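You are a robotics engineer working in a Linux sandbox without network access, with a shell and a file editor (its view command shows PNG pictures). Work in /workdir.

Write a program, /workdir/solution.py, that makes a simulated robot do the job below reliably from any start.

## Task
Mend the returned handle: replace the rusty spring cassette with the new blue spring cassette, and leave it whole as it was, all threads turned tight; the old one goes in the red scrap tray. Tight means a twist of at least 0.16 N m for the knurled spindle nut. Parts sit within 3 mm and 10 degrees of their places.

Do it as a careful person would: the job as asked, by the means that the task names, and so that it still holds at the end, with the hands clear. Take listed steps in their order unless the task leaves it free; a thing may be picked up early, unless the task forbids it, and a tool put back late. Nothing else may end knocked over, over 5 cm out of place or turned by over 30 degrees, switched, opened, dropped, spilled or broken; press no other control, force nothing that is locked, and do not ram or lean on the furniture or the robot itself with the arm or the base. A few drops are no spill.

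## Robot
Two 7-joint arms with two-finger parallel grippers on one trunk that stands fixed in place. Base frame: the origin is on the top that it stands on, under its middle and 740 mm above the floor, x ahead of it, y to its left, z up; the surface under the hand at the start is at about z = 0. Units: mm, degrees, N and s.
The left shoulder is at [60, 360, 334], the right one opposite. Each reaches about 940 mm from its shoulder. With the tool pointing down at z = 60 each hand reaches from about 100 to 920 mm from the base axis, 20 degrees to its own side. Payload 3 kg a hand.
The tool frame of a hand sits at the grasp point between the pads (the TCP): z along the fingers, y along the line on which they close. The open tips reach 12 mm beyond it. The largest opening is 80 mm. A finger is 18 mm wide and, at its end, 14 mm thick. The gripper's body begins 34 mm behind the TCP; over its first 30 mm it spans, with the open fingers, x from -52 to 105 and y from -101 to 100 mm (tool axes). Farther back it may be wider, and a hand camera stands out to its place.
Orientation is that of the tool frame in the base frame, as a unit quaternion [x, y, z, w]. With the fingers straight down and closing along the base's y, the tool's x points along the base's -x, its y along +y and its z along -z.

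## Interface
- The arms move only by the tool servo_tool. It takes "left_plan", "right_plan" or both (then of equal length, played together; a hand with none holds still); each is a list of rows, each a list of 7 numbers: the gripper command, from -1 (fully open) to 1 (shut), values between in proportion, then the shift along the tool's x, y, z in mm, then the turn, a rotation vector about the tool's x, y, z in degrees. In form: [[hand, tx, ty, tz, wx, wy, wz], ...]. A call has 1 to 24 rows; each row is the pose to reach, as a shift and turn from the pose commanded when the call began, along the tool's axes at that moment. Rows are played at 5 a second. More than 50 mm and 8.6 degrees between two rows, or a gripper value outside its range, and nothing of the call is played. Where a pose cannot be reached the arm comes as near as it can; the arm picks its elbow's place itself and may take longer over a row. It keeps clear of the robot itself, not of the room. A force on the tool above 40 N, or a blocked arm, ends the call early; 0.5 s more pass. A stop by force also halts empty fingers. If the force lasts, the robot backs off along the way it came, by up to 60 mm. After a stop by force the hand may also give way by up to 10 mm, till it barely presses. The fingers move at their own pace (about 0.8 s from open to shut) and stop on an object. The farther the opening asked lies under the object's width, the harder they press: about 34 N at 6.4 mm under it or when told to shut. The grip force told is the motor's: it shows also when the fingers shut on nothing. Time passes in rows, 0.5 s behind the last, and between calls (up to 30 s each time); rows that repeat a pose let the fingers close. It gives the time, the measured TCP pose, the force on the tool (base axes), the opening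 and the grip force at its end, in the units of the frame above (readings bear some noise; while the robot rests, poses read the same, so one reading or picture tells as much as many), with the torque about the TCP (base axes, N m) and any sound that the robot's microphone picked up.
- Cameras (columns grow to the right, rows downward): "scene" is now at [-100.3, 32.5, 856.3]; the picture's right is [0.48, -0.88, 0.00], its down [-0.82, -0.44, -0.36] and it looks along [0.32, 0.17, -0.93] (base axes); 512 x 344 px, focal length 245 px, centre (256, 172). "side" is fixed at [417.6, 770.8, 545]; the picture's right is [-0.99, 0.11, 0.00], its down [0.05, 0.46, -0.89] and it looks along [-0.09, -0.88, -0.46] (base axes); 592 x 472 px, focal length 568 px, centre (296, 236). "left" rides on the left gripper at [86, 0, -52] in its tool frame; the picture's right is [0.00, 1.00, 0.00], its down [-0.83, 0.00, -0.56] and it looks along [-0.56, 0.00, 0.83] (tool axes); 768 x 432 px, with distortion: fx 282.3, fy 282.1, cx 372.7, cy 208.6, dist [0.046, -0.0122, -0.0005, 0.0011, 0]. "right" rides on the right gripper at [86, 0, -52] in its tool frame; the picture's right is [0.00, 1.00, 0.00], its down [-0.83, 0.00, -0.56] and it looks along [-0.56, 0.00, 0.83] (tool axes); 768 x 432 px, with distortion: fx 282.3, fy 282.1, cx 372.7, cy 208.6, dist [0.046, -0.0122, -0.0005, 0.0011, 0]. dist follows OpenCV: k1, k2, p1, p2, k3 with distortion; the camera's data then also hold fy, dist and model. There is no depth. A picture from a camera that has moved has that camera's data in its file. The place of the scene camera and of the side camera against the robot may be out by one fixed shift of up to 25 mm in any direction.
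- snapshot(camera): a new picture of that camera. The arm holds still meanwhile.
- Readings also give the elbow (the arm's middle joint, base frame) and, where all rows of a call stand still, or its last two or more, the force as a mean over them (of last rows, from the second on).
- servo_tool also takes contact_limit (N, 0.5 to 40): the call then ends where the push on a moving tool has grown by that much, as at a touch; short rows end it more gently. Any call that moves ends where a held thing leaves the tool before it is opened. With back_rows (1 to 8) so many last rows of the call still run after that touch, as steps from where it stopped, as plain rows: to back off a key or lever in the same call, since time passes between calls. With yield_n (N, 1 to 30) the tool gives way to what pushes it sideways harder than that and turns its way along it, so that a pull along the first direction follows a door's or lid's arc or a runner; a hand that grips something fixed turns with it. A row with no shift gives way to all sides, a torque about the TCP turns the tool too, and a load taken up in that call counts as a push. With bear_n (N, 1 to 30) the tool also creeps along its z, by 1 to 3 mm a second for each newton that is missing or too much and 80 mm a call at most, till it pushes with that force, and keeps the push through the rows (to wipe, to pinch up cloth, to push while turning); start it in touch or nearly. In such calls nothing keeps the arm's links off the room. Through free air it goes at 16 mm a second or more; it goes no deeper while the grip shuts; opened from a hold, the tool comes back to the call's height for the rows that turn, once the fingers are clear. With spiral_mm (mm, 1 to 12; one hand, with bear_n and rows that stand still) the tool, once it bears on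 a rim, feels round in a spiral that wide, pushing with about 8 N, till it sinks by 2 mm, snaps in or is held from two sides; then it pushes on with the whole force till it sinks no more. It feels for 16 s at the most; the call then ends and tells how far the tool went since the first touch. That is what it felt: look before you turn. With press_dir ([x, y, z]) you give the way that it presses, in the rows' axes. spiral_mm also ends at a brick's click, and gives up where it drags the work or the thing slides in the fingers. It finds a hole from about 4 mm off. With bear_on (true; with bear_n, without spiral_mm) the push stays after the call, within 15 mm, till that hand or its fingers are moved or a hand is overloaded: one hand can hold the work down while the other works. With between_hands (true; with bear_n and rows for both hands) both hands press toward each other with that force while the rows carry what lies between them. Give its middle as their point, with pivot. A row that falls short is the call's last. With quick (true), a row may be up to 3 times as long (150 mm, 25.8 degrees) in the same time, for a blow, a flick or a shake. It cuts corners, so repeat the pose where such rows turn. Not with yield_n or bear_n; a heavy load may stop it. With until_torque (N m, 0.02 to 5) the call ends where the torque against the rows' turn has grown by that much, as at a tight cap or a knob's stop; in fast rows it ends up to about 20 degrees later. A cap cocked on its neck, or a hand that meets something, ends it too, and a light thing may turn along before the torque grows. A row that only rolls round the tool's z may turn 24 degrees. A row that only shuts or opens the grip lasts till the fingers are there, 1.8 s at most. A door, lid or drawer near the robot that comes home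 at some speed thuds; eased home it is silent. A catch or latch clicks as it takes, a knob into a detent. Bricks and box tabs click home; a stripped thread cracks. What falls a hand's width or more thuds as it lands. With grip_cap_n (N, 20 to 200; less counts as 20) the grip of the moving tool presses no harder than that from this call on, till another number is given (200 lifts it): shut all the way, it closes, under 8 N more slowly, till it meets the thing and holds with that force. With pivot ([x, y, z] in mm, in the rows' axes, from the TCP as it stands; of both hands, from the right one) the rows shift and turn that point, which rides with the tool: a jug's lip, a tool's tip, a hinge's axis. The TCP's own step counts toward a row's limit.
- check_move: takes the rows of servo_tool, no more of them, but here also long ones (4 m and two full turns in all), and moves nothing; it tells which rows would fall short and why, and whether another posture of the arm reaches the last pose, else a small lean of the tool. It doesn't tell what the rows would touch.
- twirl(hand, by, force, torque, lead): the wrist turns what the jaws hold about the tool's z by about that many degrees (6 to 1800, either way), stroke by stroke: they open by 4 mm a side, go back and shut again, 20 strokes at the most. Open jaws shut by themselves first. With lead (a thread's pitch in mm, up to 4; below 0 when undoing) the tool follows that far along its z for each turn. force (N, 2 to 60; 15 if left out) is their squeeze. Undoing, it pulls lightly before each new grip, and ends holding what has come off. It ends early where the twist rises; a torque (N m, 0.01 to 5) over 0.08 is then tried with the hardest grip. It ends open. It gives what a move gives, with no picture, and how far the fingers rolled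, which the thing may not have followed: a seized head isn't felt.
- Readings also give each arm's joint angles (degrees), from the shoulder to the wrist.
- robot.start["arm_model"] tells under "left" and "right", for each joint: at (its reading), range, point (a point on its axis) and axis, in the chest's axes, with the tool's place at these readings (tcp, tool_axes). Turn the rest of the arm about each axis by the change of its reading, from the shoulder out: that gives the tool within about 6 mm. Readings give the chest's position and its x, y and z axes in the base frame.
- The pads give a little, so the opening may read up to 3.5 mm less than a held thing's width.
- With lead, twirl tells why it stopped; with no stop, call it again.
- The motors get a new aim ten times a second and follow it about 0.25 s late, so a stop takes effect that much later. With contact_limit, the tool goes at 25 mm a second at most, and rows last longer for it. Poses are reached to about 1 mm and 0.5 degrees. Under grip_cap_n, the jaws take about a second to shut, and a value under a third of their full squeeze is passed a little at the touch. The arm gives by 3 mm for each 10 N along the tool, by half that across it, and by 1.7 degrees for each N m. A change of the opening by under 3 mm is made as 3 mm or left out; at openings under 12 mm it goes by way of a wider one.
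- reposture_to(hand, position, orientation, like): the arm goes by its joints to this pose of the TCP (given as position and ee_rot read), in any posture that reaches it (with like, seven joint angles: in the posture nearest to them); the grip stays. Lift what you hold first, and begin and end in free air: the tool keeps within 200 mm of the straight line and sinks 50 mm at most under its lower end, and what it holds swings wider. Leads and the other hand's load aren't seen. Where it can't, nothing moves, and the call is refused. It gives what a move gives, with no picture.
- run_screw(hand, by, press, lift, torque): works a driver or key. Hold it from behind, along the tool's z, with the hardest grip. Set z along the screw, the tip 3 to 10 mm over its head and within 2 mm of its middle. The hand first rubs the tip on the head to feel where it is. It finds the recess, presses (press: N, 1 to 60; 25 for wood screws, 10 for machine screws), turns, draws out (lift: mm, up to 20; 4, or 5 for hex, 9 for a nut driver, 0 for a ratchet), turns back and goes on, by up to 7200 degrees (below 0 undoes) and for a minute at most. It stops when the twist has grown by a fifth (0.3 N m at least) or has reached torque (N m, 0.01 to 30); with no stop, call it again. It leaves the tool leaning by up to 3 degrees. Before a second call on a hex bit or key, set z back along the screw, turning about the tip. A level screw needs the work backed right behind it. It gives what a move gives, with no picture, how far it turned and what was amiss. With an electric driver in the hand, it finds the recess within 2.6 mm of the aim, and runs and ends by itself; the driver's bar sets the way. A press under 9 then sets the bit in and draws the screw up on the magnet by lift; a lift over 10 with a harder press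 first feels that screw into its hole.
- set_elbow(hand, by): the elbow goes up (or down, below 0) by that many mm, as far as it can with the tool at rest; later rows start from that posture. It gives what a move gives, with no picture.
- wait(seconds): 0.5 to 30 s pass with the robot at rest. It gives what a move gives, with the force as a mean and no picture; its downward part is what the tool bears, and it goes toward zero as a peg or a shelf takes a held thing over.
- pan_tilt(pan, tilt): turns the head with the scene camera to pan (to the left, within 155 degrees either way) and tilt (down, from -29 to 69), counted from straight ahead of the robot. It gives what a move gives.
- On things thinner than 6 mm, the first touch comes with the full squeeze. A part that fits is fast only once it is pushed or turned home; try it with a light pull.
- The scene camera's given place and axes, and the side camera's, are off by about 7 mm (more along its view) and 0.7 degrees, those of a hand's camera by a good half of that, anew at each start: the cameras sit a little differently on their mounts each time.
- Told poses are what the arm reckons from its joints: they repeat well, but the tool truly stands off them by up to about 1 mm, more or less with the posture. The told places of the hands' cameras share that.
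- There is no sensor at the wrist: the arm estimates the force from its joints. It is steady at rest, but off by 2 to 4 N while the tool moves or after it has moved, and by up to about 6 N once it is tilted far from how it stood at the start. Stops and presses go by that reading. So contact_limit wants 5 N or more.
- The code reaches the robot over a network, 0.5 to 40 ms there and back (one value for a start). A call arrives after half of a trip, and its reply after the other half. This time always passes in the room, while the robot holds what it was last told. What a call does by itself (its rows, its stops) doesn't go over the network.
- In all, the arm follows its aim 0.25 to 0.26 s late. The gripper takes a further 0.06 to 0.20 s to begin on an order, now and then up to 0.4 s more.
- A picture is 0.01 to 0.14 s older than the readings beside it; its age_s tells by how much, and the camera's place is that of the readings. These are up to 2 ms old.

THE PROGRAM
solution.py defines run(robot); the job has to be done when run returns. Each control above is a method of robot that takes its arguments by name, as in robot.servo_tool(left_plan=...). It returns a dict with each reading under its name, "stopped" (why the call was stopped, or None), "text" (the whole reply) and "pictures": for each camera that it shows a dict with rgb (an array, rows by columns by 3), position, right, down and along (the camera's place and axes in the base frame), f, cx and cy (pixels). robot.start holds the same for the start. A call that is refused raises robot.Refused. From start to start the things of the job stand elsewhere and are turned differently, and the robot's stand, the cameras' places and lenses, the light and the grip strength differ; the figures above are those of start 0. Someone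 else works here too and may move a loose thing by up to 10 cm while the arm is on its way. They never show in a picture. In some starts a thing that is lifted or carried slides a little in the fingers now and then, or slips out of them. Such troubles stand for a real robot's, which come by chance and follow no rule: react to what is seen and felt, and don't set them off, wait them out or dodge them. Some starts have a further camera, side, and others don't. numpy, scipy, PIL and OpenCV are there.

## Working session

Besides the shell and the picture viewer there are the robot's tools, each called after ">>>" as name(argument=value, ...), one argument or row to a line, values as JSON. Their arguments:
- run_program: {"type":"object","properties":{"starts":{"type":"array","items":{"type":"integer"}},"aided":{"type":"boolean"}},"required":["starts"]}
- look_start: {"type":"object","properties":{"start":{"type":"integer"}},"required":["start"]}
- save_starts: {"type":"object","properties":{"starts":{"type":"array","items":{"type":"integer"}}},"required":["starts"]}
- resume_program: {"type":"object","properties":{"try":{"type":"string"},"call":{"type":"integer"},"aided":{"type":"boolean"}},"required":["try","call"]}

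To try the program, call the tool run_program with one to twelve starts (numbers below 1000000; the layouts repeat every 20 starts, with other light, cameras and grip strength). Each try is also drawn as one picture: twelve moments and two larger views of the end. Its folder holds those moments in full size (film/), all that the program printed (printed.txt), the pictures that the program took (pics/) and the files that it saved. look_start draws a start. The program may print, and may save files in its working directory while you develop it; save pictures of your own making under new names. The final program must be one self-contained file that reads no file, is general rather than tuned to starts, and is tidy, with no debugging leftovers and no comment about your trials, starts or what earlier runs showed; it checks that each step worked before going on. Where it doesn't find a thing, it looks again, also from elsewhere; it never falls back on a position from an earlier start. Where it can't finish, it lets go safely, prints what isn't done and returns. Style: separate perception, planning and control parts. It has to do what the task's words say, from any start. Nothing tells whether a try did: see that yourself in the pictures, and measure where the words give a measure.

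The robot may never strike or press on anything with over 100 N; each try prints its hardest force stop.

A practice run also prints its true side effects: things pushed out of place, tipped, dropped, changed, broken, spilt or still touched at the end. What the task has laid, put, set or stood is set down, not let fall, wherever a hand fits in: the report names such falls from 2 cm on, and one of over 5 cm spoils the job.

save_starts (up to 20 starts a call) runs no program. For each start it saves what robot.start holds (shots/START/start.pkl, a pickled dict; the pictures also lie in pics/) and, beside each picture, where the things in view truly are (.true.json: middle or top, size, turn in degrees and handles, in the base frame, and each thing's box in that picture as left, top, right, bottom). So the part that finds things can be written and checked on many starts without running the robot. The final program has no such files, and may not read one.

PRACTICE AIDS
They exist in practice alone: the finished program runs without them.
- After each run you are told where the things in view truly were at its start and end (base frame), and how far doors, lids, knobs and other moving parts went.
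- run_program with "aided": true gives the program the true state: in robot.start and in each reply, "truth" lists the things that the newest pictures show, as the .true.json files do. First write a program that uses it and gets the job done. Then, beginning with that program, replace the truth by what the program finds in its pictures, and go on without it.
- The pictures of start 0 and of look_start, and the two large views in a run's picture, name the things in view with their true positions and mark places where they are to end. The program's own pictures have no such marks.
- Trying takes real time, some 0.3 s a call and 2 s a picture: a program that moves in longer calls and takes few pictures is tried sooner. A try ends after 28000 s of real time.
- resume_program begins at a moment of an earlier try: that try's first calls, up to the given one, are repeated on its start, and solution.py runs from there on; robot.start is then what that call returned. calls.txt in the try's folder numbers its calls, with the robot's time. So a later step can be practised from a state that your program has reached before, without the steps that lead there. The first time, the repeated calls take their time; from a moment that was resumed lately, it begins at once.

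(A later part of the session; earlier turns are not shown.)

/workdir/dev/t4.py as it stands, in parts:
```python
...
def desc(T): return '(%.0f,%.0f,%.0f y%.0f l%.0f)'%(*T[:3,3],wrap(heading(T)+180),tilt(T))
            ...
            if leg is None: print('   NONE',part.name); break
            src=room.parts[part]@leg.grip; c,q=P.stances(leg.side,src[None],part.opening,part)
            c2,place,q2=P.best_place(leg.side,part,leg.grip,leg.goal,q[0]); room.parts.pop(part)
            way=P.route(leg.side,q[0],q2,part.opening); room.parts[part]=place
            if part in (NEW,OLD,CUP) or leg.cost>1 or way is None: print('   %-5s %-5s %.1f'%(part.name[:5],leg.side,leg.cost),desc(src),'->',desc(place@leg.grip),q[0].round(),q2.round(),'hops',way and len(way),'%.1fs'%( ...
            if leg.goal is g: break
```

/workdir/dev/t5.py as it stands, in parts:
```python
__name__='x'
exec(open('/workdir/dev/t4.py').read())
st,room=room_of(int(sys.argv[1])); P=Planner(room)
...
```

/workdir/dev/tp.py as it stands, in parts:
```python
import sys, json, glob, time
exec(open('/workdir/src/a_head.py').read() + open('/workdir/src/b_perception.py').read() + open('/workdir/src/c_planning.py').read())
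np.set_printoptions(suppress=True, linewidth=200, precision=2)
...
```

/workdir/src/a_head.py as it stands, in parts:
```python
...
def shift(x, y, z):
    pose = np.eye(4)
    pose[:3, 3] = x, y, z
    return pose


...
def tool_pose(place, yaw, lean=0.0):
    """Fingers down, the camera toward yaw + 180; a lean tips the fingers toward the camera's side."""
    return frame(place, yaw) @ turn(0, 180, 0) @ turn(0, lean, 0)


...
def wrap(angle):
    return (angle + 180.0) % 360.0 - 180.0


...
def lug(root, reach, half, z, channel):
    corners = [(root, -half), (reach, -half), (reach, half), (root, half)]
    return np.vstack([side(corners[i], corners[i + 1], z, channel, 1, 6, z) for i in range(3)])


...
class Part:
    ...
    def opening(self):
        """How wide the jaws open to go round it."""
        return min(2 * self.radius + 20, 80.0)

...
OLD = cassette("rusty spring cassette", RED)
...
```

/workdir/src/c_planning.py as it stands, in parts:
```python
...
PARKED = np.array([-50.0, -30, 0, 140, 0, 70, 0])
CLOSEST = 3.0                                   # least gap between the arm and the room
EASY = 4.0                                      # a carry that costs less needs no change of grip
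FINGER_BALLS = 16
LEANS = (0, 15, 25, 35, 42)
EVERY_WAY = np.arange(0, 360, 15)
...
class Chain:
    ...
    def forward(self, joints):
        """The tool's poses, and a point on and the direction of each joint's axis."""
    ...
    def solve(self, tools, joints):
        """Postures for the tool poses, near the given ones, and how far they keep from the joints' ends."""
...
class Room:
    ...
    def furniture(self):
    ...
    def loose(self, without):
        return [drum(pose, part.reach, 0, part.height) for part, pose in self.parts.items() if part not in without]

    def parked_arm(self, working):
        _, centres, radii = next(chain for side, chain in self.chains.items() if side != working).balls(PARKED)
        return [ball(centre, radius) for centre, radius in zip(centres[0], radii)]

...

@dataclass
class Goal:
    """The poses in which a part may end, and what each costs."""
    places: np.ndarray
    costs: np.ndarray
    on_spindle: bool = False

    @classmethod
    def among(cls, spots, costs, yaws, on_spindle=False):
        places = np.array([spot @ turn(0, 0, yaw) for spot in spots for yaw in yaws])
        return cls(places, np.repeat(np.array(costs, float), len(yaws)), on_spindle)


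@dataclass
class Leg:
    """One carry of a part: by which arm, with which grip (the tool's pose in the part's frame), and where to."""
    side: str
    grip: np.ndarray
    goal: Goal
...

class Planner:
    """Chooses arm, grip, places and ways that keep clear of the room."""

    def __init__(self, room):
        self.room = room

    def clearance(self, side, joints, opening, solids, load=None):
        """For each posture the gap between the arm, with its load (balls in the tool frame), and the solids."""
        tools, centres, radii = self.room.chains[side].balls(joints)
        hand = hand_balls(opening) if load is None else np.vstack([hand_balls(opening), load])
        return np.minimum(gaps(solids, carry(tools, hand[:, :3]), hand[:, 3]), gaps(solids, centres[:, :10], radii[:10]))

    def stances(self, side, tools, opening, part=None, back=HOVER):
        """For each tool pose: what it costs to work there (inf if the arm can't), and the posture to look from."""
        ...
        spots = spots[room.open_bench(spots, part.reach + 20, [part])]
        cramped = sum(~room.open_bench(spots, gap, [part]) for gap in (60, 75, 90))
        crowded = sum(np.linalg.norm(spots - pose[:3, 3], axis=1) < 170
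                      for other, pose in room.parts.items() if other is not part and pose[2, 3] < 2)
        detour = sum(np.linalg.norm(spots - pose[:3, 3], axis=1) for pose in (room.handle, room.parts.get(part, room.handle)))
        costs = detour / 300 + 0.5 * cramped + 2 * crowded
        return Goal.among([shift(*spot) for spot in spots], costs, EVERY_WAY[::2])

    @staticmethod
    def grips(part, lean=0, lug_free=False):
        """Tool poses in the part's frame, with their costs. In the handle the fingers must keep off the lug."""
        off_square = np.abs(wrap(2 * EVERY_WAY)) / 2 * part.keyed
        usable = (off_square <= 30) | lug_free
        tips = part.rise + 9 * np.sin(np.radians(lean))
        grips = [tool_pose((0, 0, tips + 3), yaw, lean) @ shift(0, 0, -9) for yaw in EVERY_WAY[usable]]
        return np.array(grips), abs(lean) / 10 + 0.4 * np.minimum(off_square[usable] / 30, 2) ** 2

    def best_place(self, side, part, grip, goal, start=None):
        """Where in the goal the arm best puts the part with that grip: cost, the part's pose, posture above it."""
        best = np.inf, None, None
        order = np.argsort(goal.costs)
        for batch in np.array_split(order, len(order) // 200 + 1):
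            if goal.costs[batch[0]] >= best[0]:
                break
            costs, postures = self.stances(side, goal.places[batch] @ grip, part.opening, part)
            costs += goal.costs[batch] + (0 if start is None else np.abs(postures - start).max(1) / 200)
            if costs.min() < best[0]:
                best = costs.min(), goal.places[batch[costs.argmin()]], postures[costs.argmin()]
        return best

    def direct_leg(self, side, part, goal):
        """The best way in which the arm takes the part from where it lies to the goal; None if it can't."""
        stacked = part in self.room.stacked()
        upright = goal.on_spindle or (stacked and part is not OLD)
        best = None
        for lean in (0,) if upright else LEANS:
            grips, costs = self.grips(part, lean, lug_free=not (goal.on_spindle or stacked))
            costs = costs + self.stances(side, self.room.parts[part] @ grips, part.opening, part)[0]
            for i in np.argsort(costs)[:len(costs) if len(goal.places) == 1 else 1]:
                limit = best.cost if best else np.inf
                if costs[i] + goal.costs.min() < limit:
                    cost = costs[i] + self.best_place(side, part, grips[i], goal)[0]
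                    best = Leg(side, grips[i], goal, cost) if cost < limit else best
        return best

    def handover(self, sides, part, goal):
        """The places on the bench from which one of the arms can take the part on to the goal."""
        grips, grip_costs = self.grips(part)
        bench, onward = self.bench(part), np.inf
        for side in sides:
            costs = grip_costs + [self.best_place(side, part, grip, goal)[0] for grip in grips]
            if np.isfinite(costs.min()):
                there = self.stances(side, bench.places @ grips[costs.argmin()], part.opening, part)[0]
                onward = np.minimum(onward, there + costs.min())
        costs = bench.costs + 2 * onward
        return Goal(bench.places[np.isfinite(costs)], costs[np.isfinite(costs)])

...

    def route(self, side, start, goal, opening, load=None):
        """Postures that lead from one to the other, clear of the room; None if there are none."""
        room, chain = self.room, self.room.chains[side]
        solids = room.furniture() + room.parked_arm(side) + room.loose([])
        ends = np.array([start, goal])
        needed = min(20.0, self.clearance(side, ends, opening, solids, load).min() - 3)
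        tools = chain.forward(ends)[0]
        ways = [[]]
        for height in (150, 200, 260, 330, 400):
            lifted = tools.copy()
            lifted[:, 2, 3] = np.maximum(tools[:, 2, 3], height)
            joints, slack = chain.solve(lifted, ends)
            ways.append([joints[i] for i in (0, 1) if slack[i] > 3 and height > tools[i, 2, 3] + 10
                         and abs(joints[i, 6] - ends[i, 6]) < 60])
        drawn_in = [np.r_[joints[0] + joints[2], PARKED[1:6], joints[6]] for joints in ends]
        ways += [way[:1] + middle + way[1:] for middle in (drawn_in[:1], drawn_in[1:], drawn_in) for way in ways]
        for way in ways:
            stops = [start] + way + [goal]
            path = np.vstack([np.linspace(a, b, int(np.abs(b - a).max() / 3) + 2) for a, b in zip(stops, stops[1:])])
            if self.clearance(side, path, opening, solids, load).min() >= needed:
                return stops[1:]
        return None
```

```bash
cd /workdir; python3 - <<'E'
p='/workdir/src/c_planning.py'; s=open(p).read()
old=s[s.index("@dataclass\nclass Leg"):s.index("class Planner")]
new='''@dataclass
class Leg:
    """One carry of a part: by which arm, with which grip (the tool's pose in the part's frame), and where to.

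    In a tight place the wide open jaws come down aside of the part and sweep it to their middle.
    """
    side: str
    grip: np.ndarray
    aside: float
    opening: float
    goal: Goal
    cost: float

    def tool(self, pose):
        return pose @ self.grip @ shift(0, self.aside, 0)


'''
s=s.replace(old,new)
old=s[s.index("    @staticmethod\n    def grips"):s.index("    def best_place")]
new='''    @staticmethod
    def grips(part, lean=0, lug_free=False, yaws=EVERY_WAY):
        """Tool poses in the part's frame, with their costs. In the handle the fingers must keep off the lug."""
        off_square = np.abs(wrap(2 * yaws)) / 2 * part.keyed
        usable = (off_square <= 30) | lug_free
        tips = part.rise + 9 * np.sin(np.radians(lean))
        grips = [tool_pose((0, 0, tips + 3), yaw, lean) @ shift(0, 0, -9) for yaw in yaws[usable]]
        return np.array(grips), lean / 10 + 0.4 * np.minimum(off_square[usable] / 30, 2) ** 2

'''
s=s.replace(old,new)
old=s[s.index("    def direct_leg"):s.index("    def handover")]
new='''    def direct_leg(self, side, part, goal):
        """The best way in which the arm takes the part from where it lies to the goal; None if it can't."""
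        stacked = part in self.room.stacked()
        leans = (0,) if goal.on_spindle or (stacked and part is not OLD) else LEANS
        lug_free = not (goal.on_spindle or stacked)
        best, least = None, np.inf
        for way, lean in itertools.product((0, -1, 1) if lug_free else (0,), leans):
            if SWEEP * abs(way) + lean / 10 + goal.costs.min() >= least:
                continue
            grips, costs = self.grips(part, lean, lug_free, np.arange(0, 360, 5) if way else EVERY_WAY)
            opening = WIDEST if way else part.opening
            toward_lug = -way * grips[:, 0, 1]
            asides = way * (opening / 2 - 3.5 - np.maximum(part.radius, (part.reach + 1) * toward_lug))
            tools = self.room.parts[part] @ grips @ np.array([shift(0, aside, 0) for aside in asides])
            costs = costs + SWEEP * abs(way) + self.stances(side, tools, opening, part)[0]
            for i in np.argsort(costs)[:len(costs) if len(goal.places) == 1 else 1]:
                if costs[i] + goal.costs.min() < least:
                    cost = costs[i] + self.best_place(side, part, grips[i], goal)[0]
                    if cost < least:
                        best, least = Leg(side, grips[i], asides[i], opening, goal, cost), cost
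        return best

'''
s=s.replace(old,new)
s=s.replace("FINGER_BALLS = 16\n","SWEEP = 4.0                                     # what it costs to take a part from aside\nWIDEST = 80.0\nFINGER_BALLS = 16\n")
s=s.replace("LEANS = (0, 15, 25, 35, 42)","LEANS = (0, 10, 20, 30, 40)")
old=s[s.index("    def route("):]
new='''    def route(self, side, start, goal, opening, load=None):
        """Postures that lead from one to the other, clear of the room; None if there are none."""
        room, chain = self.room, self.room.chains[side]
        solids = room.furniture() + room.parked_arm(side) + room.loose([])
        ends = np.array([start, goal])
        wanted = min(20.0, self.clearance(side, ends, opening, solids, load).min() - 2)
        best, widest = None, min(CLOSEST, wanted)
        for way in self.detours(chain, ends):
            stops = [start] + way + [goal]
            path = np.vstack([np.linspace(a, b, int(np.abs(b - a).max() / 3) + 2) for a, b in zip(stops, stops[1:])])
            gap = self.clearance(side, path, opening, solids, load).min()
            if gap >= wanted:
                return stops[1:]
            if gap > widest:
                best, widest = stops[1:], gap
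        return best

    @staticmethod
    def detours(chain, ends):
        """Lists of postures to pass between the two ends, the plain ones first."""
        tools, lifts = chain.forward(ends)[0], []
        for height, outward in itertools.product((150, 200, 260, 330, 400), (0, 90)):
            lifted = tools.copy()
            lifted[:, 2, 3] = np.maximum(tools[:, 2, 3], height)
            lifted[:, 0, 3] += outward * (tools[:, 0, 3] < 200)
            joints, slack = chain.solve(lifted, ends)
            useful = (slack > 5) & (np.abs(lifted - tools).max((1, 2)) > 10) & (np.abs(joints - ends).max(1) < 70)
            lifts.append([[joints[i]] * int(useful[i]) for i in (0, 1)])
        drawn_in = [np.r_[joints[0] + joints[2], PARKED[1:6], joints[6]].clip(chain.low + 5, chain.high - 5)
                    for joints in ends]
        for middle in ([], drawn_in[:1], drawn_in[1:], drawn_in):
            for leaving, arriving in [([], [])] + lifts:
                yield leaving + middle + arriving
'''
s=s.replace(old,new)
s=s.replace('''        return min(2 * self.radius + 20, 80.0)''','''        return 2 * self.radius + 20''')
open(p,'w').write(s)
p='/workdir/src/a_head.py'; s=open(p).read()
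s=s.replace('''        return min(2 * self.radius + 20, 80.0)''','''        return 2 * self.radius + 20''')
open(p,'w').write(s)
p='/workdir/dev/t4.py'; s=open(p).read()
s=s.replace("src=room.parts[part]@leg.grip; c,q=P.stances(leg.side,src[None],part.opening,part)","src=leg.tool(room.parts[part]); c,q=P.stances(leg.side,src[None],leg.opening,part)").replace("desc(src),'->'","desc(src),round(leg.aside),'->'")
open(p,'w').write(s)
E
(python3 dev/t4.py 0 1 2 3 4 5 6 7 8 9 > /tmp/a.txt &  python3 dev/t4.py 10 11 12 13 14 15 16 17 18 19 > /tmp/b.txt; wait); cat /tmp/a.txt /tmp/b.txt | sed -E 's/\[[-0-9. ]*\] \[[-0-9. ]*\] hops/hops/' | grep -v "dust" | cut -c1-100
```

```text
== 0 left [200. -70.   0.   0.] leaf [387.63 -54.05   0.     3.  ] new [  21.08 -158.61    0.     40
   rusty left  4.5 (200,-72,97 y-90 l10) 0 -> (302,120,17 y0 l10) hops 1 6.5s
   rusty right 0.0 (300,120,16 y0 l0) 0 -> (190,210,20 y0 l0) hops 1 3.9s
   blue  left  14.0 (21,-160,17 y-110 l10) 0 -> (299,-239,17 y120 l10) hops 2 5.4s
   blue  left  1.6 (300,-240,16 y120 l0) 0 -> (200,-70,96 y120 l0) hops 1 0.1s
== 1 left [300. -20.   0.   0.] leaf [443.97  20.24   0.    10.  ] new [ 356.36 -273.11    0.    -49
   rusty left  4.6 (300,-24,99 y-90 l30) 0 -> (308,260,23 y0 l30) hops 2 8.1s
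   blue  left  0.0 (356,-273,16 y-49 l0) 0 -> (300,-20,96 y-90 l0) hops 1 0.1s
== 2 left [250. -20.   0.   0.] leaf [344.97 -86.24   0.   -10.  ] new [ 181.93 -260.6     0.    -34
   rusty left  3.6 (250,-22,97 y-90 l10) 0 -> (382,240,17 y0 l10) hops 1 6.8s
   rusty right 0.0 (380,240,16 y0 l0) 0 -> (240,260,20 y0 l0) hops 1 4.6s
   blue  left  5.0 (186,-262,19 y-19 l30) 0 -> (223,-243,19 y-45 l30) hops 1 3.3s
   blue  left  0.0 (220,-240,16 y-60 l0) 0 -> (250,-20,96 y-90 l0) hops 1 0.1s
== 3 left [300. -70.   0.   0.] leaf [ 390.63 -118.95    0.     -3.  ] new [ 184.43  -85.4     0.   
   rusty left  3.7 (300,-73,98 y-90 l20) 0 -> (307,210,22 y0 l20) hops 1 1.3s
   blue  left  3.5 (184,-85,16 y-16 l0) 0 -> (140,-160,16 y0 l0) hops 1 3.8s
   blue  left  0.0 (140,-160,16 y-150 l0) 0 -> (300,-70,96 y-90 l0) hops 1 0.1s
== 4 left [300. -20.   0.   0.] leaf [440.51 -35.32   0.    -1.  ] new [ 353.36 -225.81    0.    161
   rusty left  3.5 (300,-20,96 y-90 l0) 0 -> (420,240,16 y-30 l0) hops 1 8.1s
   rusty right 0.0 (420,240,16 y-30 l0) 0 -> (290,260,20 y-30 l0) hops 1 3.3s
   blue  left  0.1 (353,-226,16 y146 l0) 0 -> (300,-20,96 y-105 l0) hops 1 0.1s
== 5 right [250.  80.   0.   0.] leaf [363.5 124.    0.    0. ] new [ 194.4  -249.31    0.   -164.  
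   rusty right 2.5 (250,82,97 y90 l10) 0 -> (256,360,21 y0 l10) hops 4 1.8s
   blue  left  11.3 (196,-249,17 y1 l10) 0 -> (342,-160,17 y15 l10) hops 1 4.2s
   blue  right 3.9 (340,-160,16 y30 l0) 0 -> (250,80,96 y90 l0) hops 2 0.1s
== 6 left [300. -20.   0.   0.] leaf [407.69  -7.1    0.     9.  ] new [ 213.47   20.02    0.   -126
   rusty left  4.6 (300,-24,99 y-90 l30) 0 -> (308,260,23 y0 l30) hops 3 7.2s
   blue  left  9.9 (209,22,19 y159 l30) 0 -> (336,-279,19 y165 l30) hops 2 3.1s
   blue  left  0.0 (340,-280,15 y-120 l0) 0 -> (300,-20,96 y-90 l0) hops 1 0.1s
== 7 left [300. -20.   0.   0.] leaf [423.74   7.73   0.    -4.  ] new [ 294.25 -273.83    0.   -120
   rusty left  4.6 (300,-24,99 y-90 l30) 0 -> (308,260,23 y0 l30) hops 2 7.3s
   blue  left  0.0 (294,-274,16 y-120 l0) 0 -> (300,-20,96 y-90 l0) hops 1 0.1s
== 8 left [250. -70.   0.   0.] leaf [ 464.51 -153.68    0.      1.  ] new [ 359.55 -179.52    0.   
   rusty left  2.1 (250,-70,96 y-90 l0) 0 -> (380,120,16 y0 l0) hops 1 6.5s
   rusty right 0.0 (380,120,16 y0 l0) 0 -> (240,210,20 y30 l0) hops 1 4.3s
   blue  left  4.8 (360,-180,15 y-153 l0) 0 -> (250,-70,96 y105 l0) hops 1 3.0s
== 9 left [300. -20.   0.   0.] leaf [473.27 -78.59   0.   -11.  ] new [ 161.52 -212.45    0.     79
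   rusty left  2.5 (300,-20,96 y-90 l0) 0 -> (420,160,16 y0 l0) hops 1 7.1s
   rusty right 0.0 (420,160,16 y0 l0) 0 -> (290,260,20 y0 l0) hops 1 3.6s
   blue  left  3.3 (162,-212,16 y94 l0) 0 -> (300,-20,96 y-75 l0) hops 1 0.2s
== 10 left [200. -20.   0.   0.] leaf [414.5 -78.    0.    0. ] new [ 333.78 -249.49    0.     85.  
   spind left  3.3 (200,-20,116 y0 l0) 0 -> (200,40,94 y0 l0) hops 1 0.2s
   rusty left  16.5 (203,-15,99 y60 l40) 0 -> (210,260,23 y0 l40) hops 2 6.5s
   blue  left  2.7 (334,-249,15 y25 l0) 0 -> (300,-280,16 y-30 l0) hops 1 4.2s
   blue  left  0.0 (300,-280,16 y30 l0) 0 -> (200,-20,96 y-90 l0) hops 1 0.1s
   spind left  3.3 (200,40,94 y-90 l0) 0 -> (200,-20,116 y-90 l0) hops 1 0.1s
== 11 left [300. -20.   0.   0.] leaf [459.27  43.41   0.   -11.  ] new [ 362.98 -227.28    0.     6
   rusty left  2.8 (300,-20,96 y-90 l0) 0 -> (420,200,16 y-30 l0) hops 1 7.1s
   rusty right 0.0 (420,200,16 y-30 l0) 0 -> (290,260,20 y-30 l0) hops 1 2.9s
   blue  left  1.4 (363,-227,16 y96 l0) 0 -> (300,-20,96 y-60 l0) hops 2 0.1s
== 12 left [300. -20.   0.   0.] leaf [480.97 -17.76   0.    10.  ] new [398.12  28.68   0.   148.  
   rusty left  2.6 (300,-20,96 y-90 l0) 0 -> (420,-200,16 y0 l0) hops 1 7.3s
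   rusty right 0.0 (420,-200,16 y0 l0) 0 -> (290,260,20 y30 l0) hops 1 3.6s
   blue  left  5.8 (398,29,16 y163 l0) 0 -> (300,-20,96 y-75 l0) hops 1 2.8s
== 13 left [ 300. -120.    0.    0.] leaf [ 486.03 -141.91    0.     -6.  ] new [ 130.51 -134.83    
   rusty left  2.7 (300,-123,98 y-90 l20) 0 -> (307,160,22 y0 l20) hops 1 1.1s
   blue  left  0.0 (131,-135,16 y-4 l0) 0 -> (300,-120,96 y-90 l0) hops 1 0.1s
== 14 right [250.  30.   0.   0.] leaf [456.63 -41.95   0.    -3.  ] new [ 252.07 -179.6     0.   -1
   rusty right 1.4 (250,30,96 y90 l0) 0 -> (254,310,20 y-180 l0) hops 1 0.6s
   blue  left  8.5 (255,-183,19 y-56 l30) 0 -> (378,236,19 y-120 l30) hops 3 4.3s
   blue  right 0.0 (380,240,16 y-30 l0) 0 -> (250,30,96 y90 l0) hops 1 0.1s
== 15 right [250.  30.   0.   0.] leaf [362.27 -14.59   0.   -11.  ] new [  34.59 -110.35    0.    -
   rusty right 1.4 (250,30,96 y90 l0) 0 -> (254,310,20 y-180 l0) hops 1 0.6s
   blue  left  14.1 (27,-127,18 y-35 l20) -18 -> (378,282,18 y130 l20) hops 2 4.8s
   blue  right 0.0 (380,280,16 y-30 l0) 0 -> (250,30,96 y90 l0) hops 1 0.1s
== 16 right [300.  80.   0.   0.] leaf [398.44  84.57   0.     8.  ] new [ 348.86 -199.35    0.    1
   rusty right 1.0 (300,82,97 y90 l10) 0 -> (292,360,21 y0 l10) hops 1 0.8s
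   blue  right 5.2 (349,-196,18 y95 l20) 0 -> (418,-238,18 y135 l20) hops 1 2.6s
   blue  right 0.5 (420,-240,16 y-30 l0) 0 -> (300,80,96 y90 l0) hops 1 0.1s
== 17 left [250. -20.   0.   0.] leaf [402.5 -11.    0.    0. ] new [114.91  25.5    0.    88.  ]
   rusty left  4.9 (250,-22,97 y-90 l10) 0 -> (382,320,17 y0 l10) hops 2 6.6s
   rusty right 0.0 (380,320,16 y0 l0) 0 -> (240,260,20 y30 l0) hops 1 3.3s
   blue  left  13.7 (122,42,18 y-12 l20) 18 -> (263,-279,18 y20 l20) hops 3 3.5s
   blue  left  0.0 (260,-280,16 y120 l0) 0 -> (250,-20,96 y-90 l0) hops 1 0.1s
== 18 left [ 250. -170.    0.    0.] leaf [ 435.03 -173.91    0.     -6.  ] new [ 359.9  -119.67    
   rusty left  2.8 (250,-173,98 y-90 l20) 0 -> (257,110,22 y0 l20) hops 1 1.0s
   blue  left  8.4 (356,-104,16 y-166 l0) -16 -> (380,80,16 y-25 l0) hops 3 3.0s
   blue  left  0.0 (380,80,16 y30 l0) 0 -> (250,-170,96 y-90 l0) hops 1 0.1s
== 19 right [300.  30.   0.   0.] leaf [406.97 -26.29   0.   -13.  ] new [ 183.25 -149.17    0.    1
   rusty right 0.5 (300,30,96 y90 l0) 0 -> (290,310,20 y150 l0) hops 1 0.4s
   blue  left  4.3 (183,-149,16 y-90 l0) 0 -> (420,240,16 y-30 l0) hops 3 3.3s
   blue  right 0.0 (420,240,16 y0 l0) 0 -> (300,30,96 y90 l0) hops 1 0.1s
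```

```bash
cd /workdir; wc -l src/*; cat src/c_planning.py
```

```text
  190 src/a_head.py
  276 src/b_perception.py
  368 src/c_planning.py
  834 total

# ======================================================================================
# Planning
# ======================================================================================

HOVER = 75.0                                    # the hand looks at its work from this far back
PARKED = np.array([-50.0, -30, 0, 140, 0, 70, 0])
CLOSEST = 3.0                                   # least gap between the arm and the room
EASY = 4.0                                      # a carry that costs less needs no change of grip
SWEEP = 4.0                                     # what it costs to take a part from aside
WIDEST = 80.0
FINGER_BALLS = 16
LEANS = (0, 10, 20, 30, 40)
EVERY_WAY = np.arange(0, 360, 15)


def hand_balls(opening):
    """Balls (x, y, z, radius) that cover the hand, in the tool frame; those of the fingers come first."""
    half = opening / 2
    fingers = [(x, s * (half + y), z, r) for s in (-1, 1) for x in (-3, 3)
               for y, z, r in ((7, 5, 7), (8, -6, 8), (14, -18, 10), (20, -28, 11))]
    body = [(x, y, z, 16) for x in (-15, 15) for y in np.linspace(-86, 86, 8) for z in (-50, -78, -106)]
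    block = [(-45, y, z, 9) for y in (-9, 9) for z in (-41, -62)]
    camera = [(86, 0, -52, 21), (66, 0, -74, 11), (46, 0, -90, 11)]
    wrist = [(0, 0, z, 48) for z in (-135, -175, -215)]
    return np.array(fingers + body + block + camera + wrist, float)


class Chain:
    """The kinematics of one arm. Its methods take stacks of postures, in degrees."""

    def __init__(self, model, chest):
        self.zero = np.array(model["at"], float)
        self.low, self.high = np.array(model["range"], float).T
        self.points = carry(chest, np.array(model["point"], float))
        self.axes = np.array(model["axis"], float) @ chest[:3, :3].T
        self.axes /= np.linalg.norm(self.axes, axis=1, keepdims=True)
        self.tool = chest @ shift(*model["tcp"])
        self.tool[:3, :3] = chest[:3, :3] @ Rotation.from_matrix(np.transpose(model["tool_axes"])).as_matrix()
        self.shoulder = self.points[1]

    def forward(self, joints):
        """The tool's poses, and a point on and the direction of each joint's axis."""
        joints = np.atleast_2d(joints)
        link, points, axes = np.tile(np.eye(4), (len(joints), 1, 1)), [], []
        for point, axis, angles in zip(self.points, self.axes, (joints - self.zero).T):
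            points.append(link[:, :3, :3] @ point + link[:, :3, 3])
            axes.append(link[:, :3, :3] @ axis)
            step = np.tile(np.eye(4), (len(joints), 1, 1))
            step[:, :3, :3] = Rotation.from_rotvec(np.outer(angles, axis), degrees=True).as_matrix()
            step[:, :3, 3] = point - step[:, :3, :3] @ point
            link = link @ step
        return link @ self.tool, np.stack(points, 1), np.stack(axes, 1)

    def usual_postures(self, tools, swivel=0.0):
        """Rough postures with the elbow up, from which to solve for the tool poses."""
        x, y = (tools[:, :2, 3] - 200 * tools[:, :2, 2] - self.shoulder[:2]).T
        bearing = np.degrees(np.arctan2(y, x)) * self.axes[0, 2]
        joints = np.tile([0.0, 10, swivel, 130, 0, 40, 0], (len(tools), 1))
        joints[:, 0] = bearing - swivel
        error = np.swapaxes(self.forward(joints)[0], 1, 2)[:, :3, :3] @ tools[:, :3, :3]
        roll = np.degrees(np.arctan2(error[:, 1, 0] - error[:, 0, 1], error[:, 0, 0] + error[:, 1, 1]))
        joints[:, 6] = roll * np.sign(self.axes[6] @ self.tool[:3, 2])
        return joints

    def solve(self, tools, joints):
        """Postures for the tool poses, near the given ones, and how far they keep from the joints' ends."""
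        joints, middle = np.array(joints, float), (self.low[6] + self.high[6]) / 2
        for _ in range(25):
            poses, points, axes = self.forward(joints)
            twist = Rotation.from_matrix(tools[:, :3, :3] @ np.swapaxes(poses[:, :3, :3], 1, 2)).as_rotvec()
            error = np.c_[(tools - poses)[:, :3, 3] / 300, twist]
            if np.abs(error).max() < 1e-4:
                break
            rates = np.concatenate([np.cross(axes, poses[:, None, :3, 3] - points) / 300, axes], axis=2)
            change = (rates @ np.linalg.solve(np.swapaxes(rates, 1, 2) @ rates + 1e-3 * np.eye(6),
                                              error[..., None]))[..., 0]
            joints += np.degrees(change * np.minimum(1, 0.4 / (np.abs(change).max(1, keepdims=True) + 1e-9)))
            joints[:, :6] = joints[:, :6].clip(self.low[:6], self.high[:6])
        joints[:, 6] = middle + wrap(joints[:, 6] - middle)
        slack = np.minimum(joints - self.low, self.high - joints).min(1)
        return joints, np.where(np.abs(error).max(1) < 2e-3, slack, -1.0)

    def balls(self, joints):
        """The tool's poses, and the centres and radii of balls that cover the forearm and the upper arm."""
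        poses, points, axes = self.forward(joints)
        shoulder, elbow, wrist = points[:, 1], points[:, 3], points[:, 5]
        forearm = axes[:, 4] * np.sign(((wrist - elbow) * axes[:, 4]).sum(1, keepdims=True))
        centres = [wrist + s * axes[:, 5] - d * forearm for d in (0, 75, 150) for s in (-45, 45)]
        centres += [wrist - d * forearm for d in (230, 300)] + [elbow + s * axes[:, 3] for s in (-55, 55)]
        centres += [shoulder + s * (points[:, 2] - shoulder) for s in (0.35, 0.7)]
        centres += [shoulder + s * axes[:, 1] for s in (-65, 65)]
        return poses, np.stack(centres, 1), np.array([55.0] * 6 + [62] * 6 + [66] * 2)


def box(pose, x0, x1, y0, y1, z0, z1):
    middle = shift((x0 + x1) / 2, (y0 + y1) / 2, (z0 + z1) / 2)
    return inverse(pose @ middle), np.array([x1 - x0, y1 - y0, z1 - z0]) / 2, 0.0


def drum(pose, radius, z0, z1):
    return inverse(pose @ shift(0, 0, (z0 + z1) / 2)), np.array([radius, (z1 - z0) / 2]), 0.0


def ball(centre, radius):
    return shift(*-centre), np.zeros(3), radius


def gaps(solids, centres, radii):
    """For each set of balls (n, k, 3): its least distance from the solids."""
    least = np.full(len(centres), np.inf)
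    for into, half, rounding in solids:
        local = np.abs(centres @ into[:3, :3].T + into[:3, 3])
        if len(half) == 2:
            local = np.stack([np.hypot(local[..., 0], local[..., 1]), local[..., 2]], axis=-1)
        beyond = local - half
        distance = np.linalg.norm(np.maximum(beyond, 0), axis=-1) + np.minimum(beyond.max(-1), 0)
        least = np.minimum(least, (distance - rounding - radii).min(-1))
    return least


class Room:
    """What is known of the bench: the fixed things, and where the loose parts lie."""

    def __init__(self, chains):
        self.chains = chains
        self.handle = self.tray = self.leaflet = None
        self.parts = {}

    def furniture(self):
        here = np.eye(4)
        solids = [drum(here, 48, 0, 85), box(here, -170, 78, -28, 28, 84, 108),
                  box(shift(-15, 0, 100) @ turn(0, -10, 0), -18, 18, -16, 16, 0, 800)]
        for chain in self.chains.values():
            foot = shift(*chain.shoulder[:2], 0)
            solids += [box(foot, -135, 15, -90, 90, 0, 90), drum(foot, 75, 0, 90), drum(foot, 64, 90, 390)]
        if self.handle is None:
            return solids + [box(here, 130, 1000, -700, 700, 0, 275)]
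        solids += [box(self.handle, *size) for size in (
            (-56, 56, -151, 151, 0, 8), (-36, 36, -124, 124, 0, PLATE_TOP - 1), (-80, 0, -13, 13, 0, 40),
            (-50, 50, 87, 113, 0, 88), (-50, 50, -113, -87, 0, 88), (-4, 4, -4, 4, 0, 110))]
        solids += [box(self.handle, 225, 800, -900, 900, 0, 140), box(self.handle, 385, 800, -900, 900, 0, 900)]
        if self.leaflet is None:
            solids.append(box(self.handle @ shift(70, 0, 0) @ LEAFLET_SLOPE, 0, 300, -330, 330, 0, 310))
        else:
            solids += [box(self.leaflet @ LEAFLET_SLOPE, -6, 10, -215, 215, 0, 312),
                       box(self.leaflet, 40, 200, -215, 215, 0, 70)]
        if self.tray is not None:
            solids += [box(self.tray, *size, 0, 27) for size in (
                (-57, -50, -77, 77), (50, 57, -77, 77), (-57, 57, -77, -70), (-57, 57, 70, 77))]
        return solids

    def loose(self, without):
        return [drum(pose, part.reach, 0, part.height) for part, pose in self.parts.items() if part not in without]

    def parked_arm(self, working):
        _, centres, radii = next(chain for side, chain in self.chains.items() if side != working).balls(PARKED)
        return [ball(centre, radius) for centre, radius in zip(centres[0], radii)]

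    def stacked(self):
        return [part for part, pose in self.parts.items() if self.handle is not None and apart(pose, self.handle) < 6]

    def open_bench(self, places, gap, without=()):
        """Which of the places (n, 3) have that much free bench round them."""
        solids = self.furniture() + self.loose(without) + [box(self.tray, -57, 57, -77, 77, 0, 27)]
        return gaps(solids, places[:, None] * [1, 1, 0] + [0, 0, 6], gap) > 0


@dataclass
class Goal:
    """The poses in which a part may end, and what each costs."""
    places: np.ndarray
    costs: np.ndarray
    on_spindle: bool = False

    @classmethod
    def among(cls, spots, costs, yaws, on_spindle=False):
        places = np.array([spot @ turn(0, 0, yaw) for spot in spots for yaw in yaws])
        return cls(places, np.repeat(np.array(costs, float), len(yaws)), on_spindle)


@dataclass
class Leg:
    """One carry of a part: by which arm, with which grip (the tool's pose in the part's frame), and where to.

    In a tight place the wide open jaws come down aside of the part and sweep it to their middle.
    """
    side: str
    grip: np.ndarray
    aside: float
    opening: float
    goal: Goal
    cost: float

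    def tool(self, pose):
        return pose @ self.grip @ shift(0, self.aside, 0)


class Planner:
    """Chooses arm, grip, places and ways that keep clear of the room."""

    def __init__(self, room):
        self.room = room

    def clearance(self, side, joints, opening, solids, load=None):
        """For each posture the gap between the arm, with its load (balls in the tool frame), and the solids."""
        tools, centres, radii = self.room.chains[side].balls(joints)
        hand = hand_balls(opening) if load is None else np.vstack([hand_balls(opening), load])
        return np.minimum(gaps(solids, carry(tools, hand[:, :3]), hand[:, 3]), gaps(solids, centres[:, :10], radii[:10]))

    def stances(self, side, tools, opening, part=None, back=HOVER):
        """For each tool pose: what it costs to work there (inf if the arm can't), and the posture to look from."""
        room, chain = self.room, self.room.chains[side]
        on_spindle = room.handle is not None and apart(tools[0], room.handle) < 10
        solids = room.furniture() + room.parked_arm(side) + room.loose([part] + room.stacked() * on_spindle)
        (fingers, body), hovers = np.split(hand_balls(opening), [FINGER_BALLS]), tools @ shift(0, 0, -back)
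        gap = np.min([gaps(solids, carry(tools @ shift(0, 0, -back * share), body[:, :3]), body[:, 3])
                      for share in (0, 0.33, 0.67, 1)], axis=0)
        gap = np.minimum(gap, (carry(tools, body[:, :3])[..., 2] - body[:, 3]).min(1))
        low = tools[:, 2, 3] < PLATE_TOP
        gap[low] = np.minimum(gap[low], gaps(solids, carry(tools[low], fingers[:, :3]), fingers[:, 3]))
        costs, postures = np.full(len(tools), np.inf), np.zeros((len(tools), 7))
        free = np.flatnonzero(gap > CLOSEST)
        for swivel in (0, -45, 45) if len(free) else ():
            low, low_slack = chain.solve(tools[free], chain.usual_postures(tools[free], swivel))
            high, high_slack = chain.solve(hovers[free], low)
            slack = np.where(np.abs(high - low).max(1) < 40, np.minimum(low_slack, high_slack), -1)
            least = np.minimum.reduce([gap[free]] + [gaps(solids, centres[:, :10], radii[:10]) - 4
                                                     for _, centres, radii in map(chain.balls, (low, high))])
            cost = (np.maximum(0, 18 - slack) / 5) ** 2 + (np.maximum(0, 16 - least) / 5) ** 2 + abs(swivel) / 60
            cost[(slack < 8) | (least < CLOSEST)] = np.inf
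            better = cost < costs[free]
            costs[free[better]], postures[free[better]] = cost[better], high[better]
        return costs, postures

    def spindle(self, part):
        yaws = [part.lug_way] if part.keyed else EVERY_WAY
        return Goal.among([raised(self.room.handle, part.seat)], [0], yaws, on_spindle=True)

    def plate(self, part, along):
        yaws = [part.lug_way] if part.keyed else EVERY_WAY
        return Goal.among([self.room.handle @ shift(0, along, PLATE_TOP)], [0], yaws)

    def tray(self):
        offsets = grid(14, 28, 14)
        spots = [self.room.tray @ shift(x, y, TRAY_FLOOR) for x, y, _ in offsets]
        return Goal.among(spots, np.linalg.norm(offsets, axis=1) / 20, EVERY_WAY[::2])

    def bench(self, part):
        """Free places on the bench, the roomy ones near the handle first."""
        room = self.room
        spots = grid(160, 400, 40) + [260, 0, 0]
        spots = spots[room.open_bench(spots, part.reach + 20, [part])]
        cramped = sum(~room.open_bench(spots, gap, [part]) for gap in (60, 75, 90))
        crowded = sum(np.linalg.norm(spots - pose[:3, 3], axis=1) < 170
                      for other, pose in room.parts.items() if other is not part and pose[2, 3] < 2)
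        detour = sum(np.linalg.norm(spots - pose[:3, 3], axis=1) for pose in (room.handle, room.parts.get(part, room.handle)))
        costs = detour / 300 + 0.5 * cramped + 2 * crowded
        return Goal.among([shift(*spot) for spot in spots], costs, EVERY_WAY[::2])

    @staticmethod
    def grips(part, lean=0, lug_free=False, yaws=EVERY_WAY):
        """Tool poses in the part's frame, with their costs. In the handle the fingers must keep off the lug."""
        off_square = np.abs(wrap(2 * yaws)) / 2 * part.keyed
        usable = (off_square <= 30) | lug_free
        tips = part.rise + 9 * np.sin(np.radians(lean))
        grips = [tool_pose((0, 0, tips + 3), yaw, lean) @ shift(0, 0, -9) for yaw in yaws[usable]]
        return np.array(grips), lean / 10 + 0.4 * np.minimum(off_square[usable] / 30, 2) ** 2

    def best_place(self, side, part, grip, goal, start=None):
        """Where in the goal the arm best puts the part with that grip: cost, the part's pose, posture above it."""
        best = np.inf, None, None
        order = np.argsort(goal.costs)
        for batch in np.array_split(order, len(order) // 200 + 1):
            if goal.costs[batch[0]] >= best[0]:
                break
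            costs, postures = self.stances(side, goal.places[batch] @ grip, part.opening, part)
            costs += goal.costs[batch] + (0 if start is None else np.abs(postures - start).max(1) / 200)
            if costs.min() < best[0]:
                best = costs.min(), goal.places[batch[costs.argmin()]], postures[costs.argmin()]
        return best

    def direct_leg(self, side, part, goal):
        """The best way in which the arm takes the part from where it lies to the goal; None if it can't."""
        stacked = part in self.room.stacked()
        leans = (0,) if goal.on_spindle or (stacked and part is not OLD) else LEANS
        lug_free = not (goal.on_spindle or stacked)
        best, least = None, np.inf
        for way, lean in itertools.product((0, -1, 1) if lug_free else (0,), leans):
            if SWEEP * abs(way) + lean / 10 + goal.costs.min() >= least:
                continue
            grips, costs = self.grips(part, lean, lug_free, np.arange(0, 360, 5) if way else EVERY_WAY)
            opening = WIDEST if way else part.opening
            toward_lug = -way * grips[:, 0, 1]
            asides = way * (opening / 2 - 3.5 - np.maximum(part.radius, (part.reach + 1) * toward_lug))
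            tools = self.room.parts[part] @ grips @ np.array([shift(0, aside, 0) for aside in asides])
            costs = costs + SWEEP * abs(way) + self.stances(side, tools, opening, part)[0]
            for i in np.argsort(costs)[:len(costs) if len(goal.places) == 1 else 1]:
                if costs[i] + goal.costs.min() < least:
                    cost = costs[i] + self.best_place(side, part, grips[i], goal)[0]
                    if cost < least:
                        best, least = Leg(side, grips[i], asides[i], opening, goal, cost), cost
        return best

    def handover(self, sides, part, goal):
        """The places on the bench from which one of the arms can take the part on to the goal."""
        grips, grip_costs = self.grips(part)
        bench, onward = self.bench(part), np.inf
        for side in sides:
            costs = grip_costs + [self.best_place(side, part, grip, goal)[0] for grip in grips]
            if np.isfinite(costs.min()):
                there = self.stances(side, bench.places @ grips[costs.argmin()], part.opening, part)[0]
                onward = np.minimum(onward, there + costs.min())
        costs = bench.costs + 2 * onward
        return Goal(bench.places[np.isfinite(costs)], costs[np.isfinite(costs)])

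    def next_leg(self, part, goal, fitter):
        """The next carry toward the goal. Only the arm called fitter works on the spindle."""
        def best(sides, goal):
            legs = [self.direct_leg(side, part, goal) for side in sides] if len(goal.places) else []
            return min(filter(None, legs), key=lambda leg: leg.cost + 3 * (leg.side != fitter), default=None)

        takers = [fitter] if part in self.room.stacked() else list(self.room.chains)
        bringers = [fitter] if goal.on_spindle else list(self.room.chains)
        direct = best([side for side in takers if side in bringers], goal)
        if direct and direct.cost < EASY:
            return direct
        relay = best(takers, self.handover(bringers, part, goal))
        return direct if direct and (relay is None or direct.cost < relay.cost) else relay

    def fitter(self):
        """The arm that stands better to the whole length of the handle."""
        tools = np.vstack([self.room.handle @ shift(0, y, 120) @ self.grips(NUT)[0] for y in (-90, 0, 90)])
        return min(self.room.chains, key=lambda side: np.minimum(self.stances(side, tools, 50)[0], 5).mean())

    def route(self, side, start, goal, opening, load=None):
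        """Postures that lead from one to the other, clear of the room; None if there are none."""
        room, chain = self.room, self.room.chains[side]
        solids = room.furniture() + room.parked_arm(side) + room.loose([])
        ends = np.array([start, goal])
        wanted = min(20.0, self.clearance(side, ends, opening, solids, load).min() - 2)
        best, widest = None, min(CLOSEST, wanted)
        for way in self.detours(chain, ends):
            stops = [start] + way + [goal]
            path = np.vstack([np.linspace(a, b, int(np.abs(b - a).max() / 3) + 2) for a, b in zip(stops, stops[1:])])
            gap = self.clearance(side, path, opening, solids, load).min()
            if gap >= wanted:
                return stops[1:]
            if gap > widest:
                best, widest = stops[1:], gap
        return best

    @staticmethod
    def detours(chain, ends):
        """Lists of postures to pass between the two ends, the plain ones first."""
        tools, lifts = chain.forward(ends)[0], []
        for height, outward in itertools.product((150, 200, 260, 330, 400), (0, 90)):
            lifted = tools.copy()
            lifted[:, 2, 3] = np.maximum(tools[:, 2, 3], height)
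            lifted[:, 0, 3] += outward * (tools[:, 0, 3] < 200)
            joints, slack = chain.solve(lifted, ends)
            useful = (slack > 5) & (np.abs(lifted - tools).max((1, 2)) > 10) & (np.abs(joints - ends).max(1) < 70)
            lifts.append([[joints[i]] * int(useful[i]) for i in (0, 1)])
        drawn_in = [np.r_[joints[0] + joints[2], PARKED[1:6], joints[6]].clip(chain.low + 5, chain.high - 5)
                    for joints in ends]
        for middle in ([], drawn_in[:1], drawn_in[1:], drawn_in):
            for leaving, arriving in [([], [])] + lifts:
                yield leaving + middle + arriving
```

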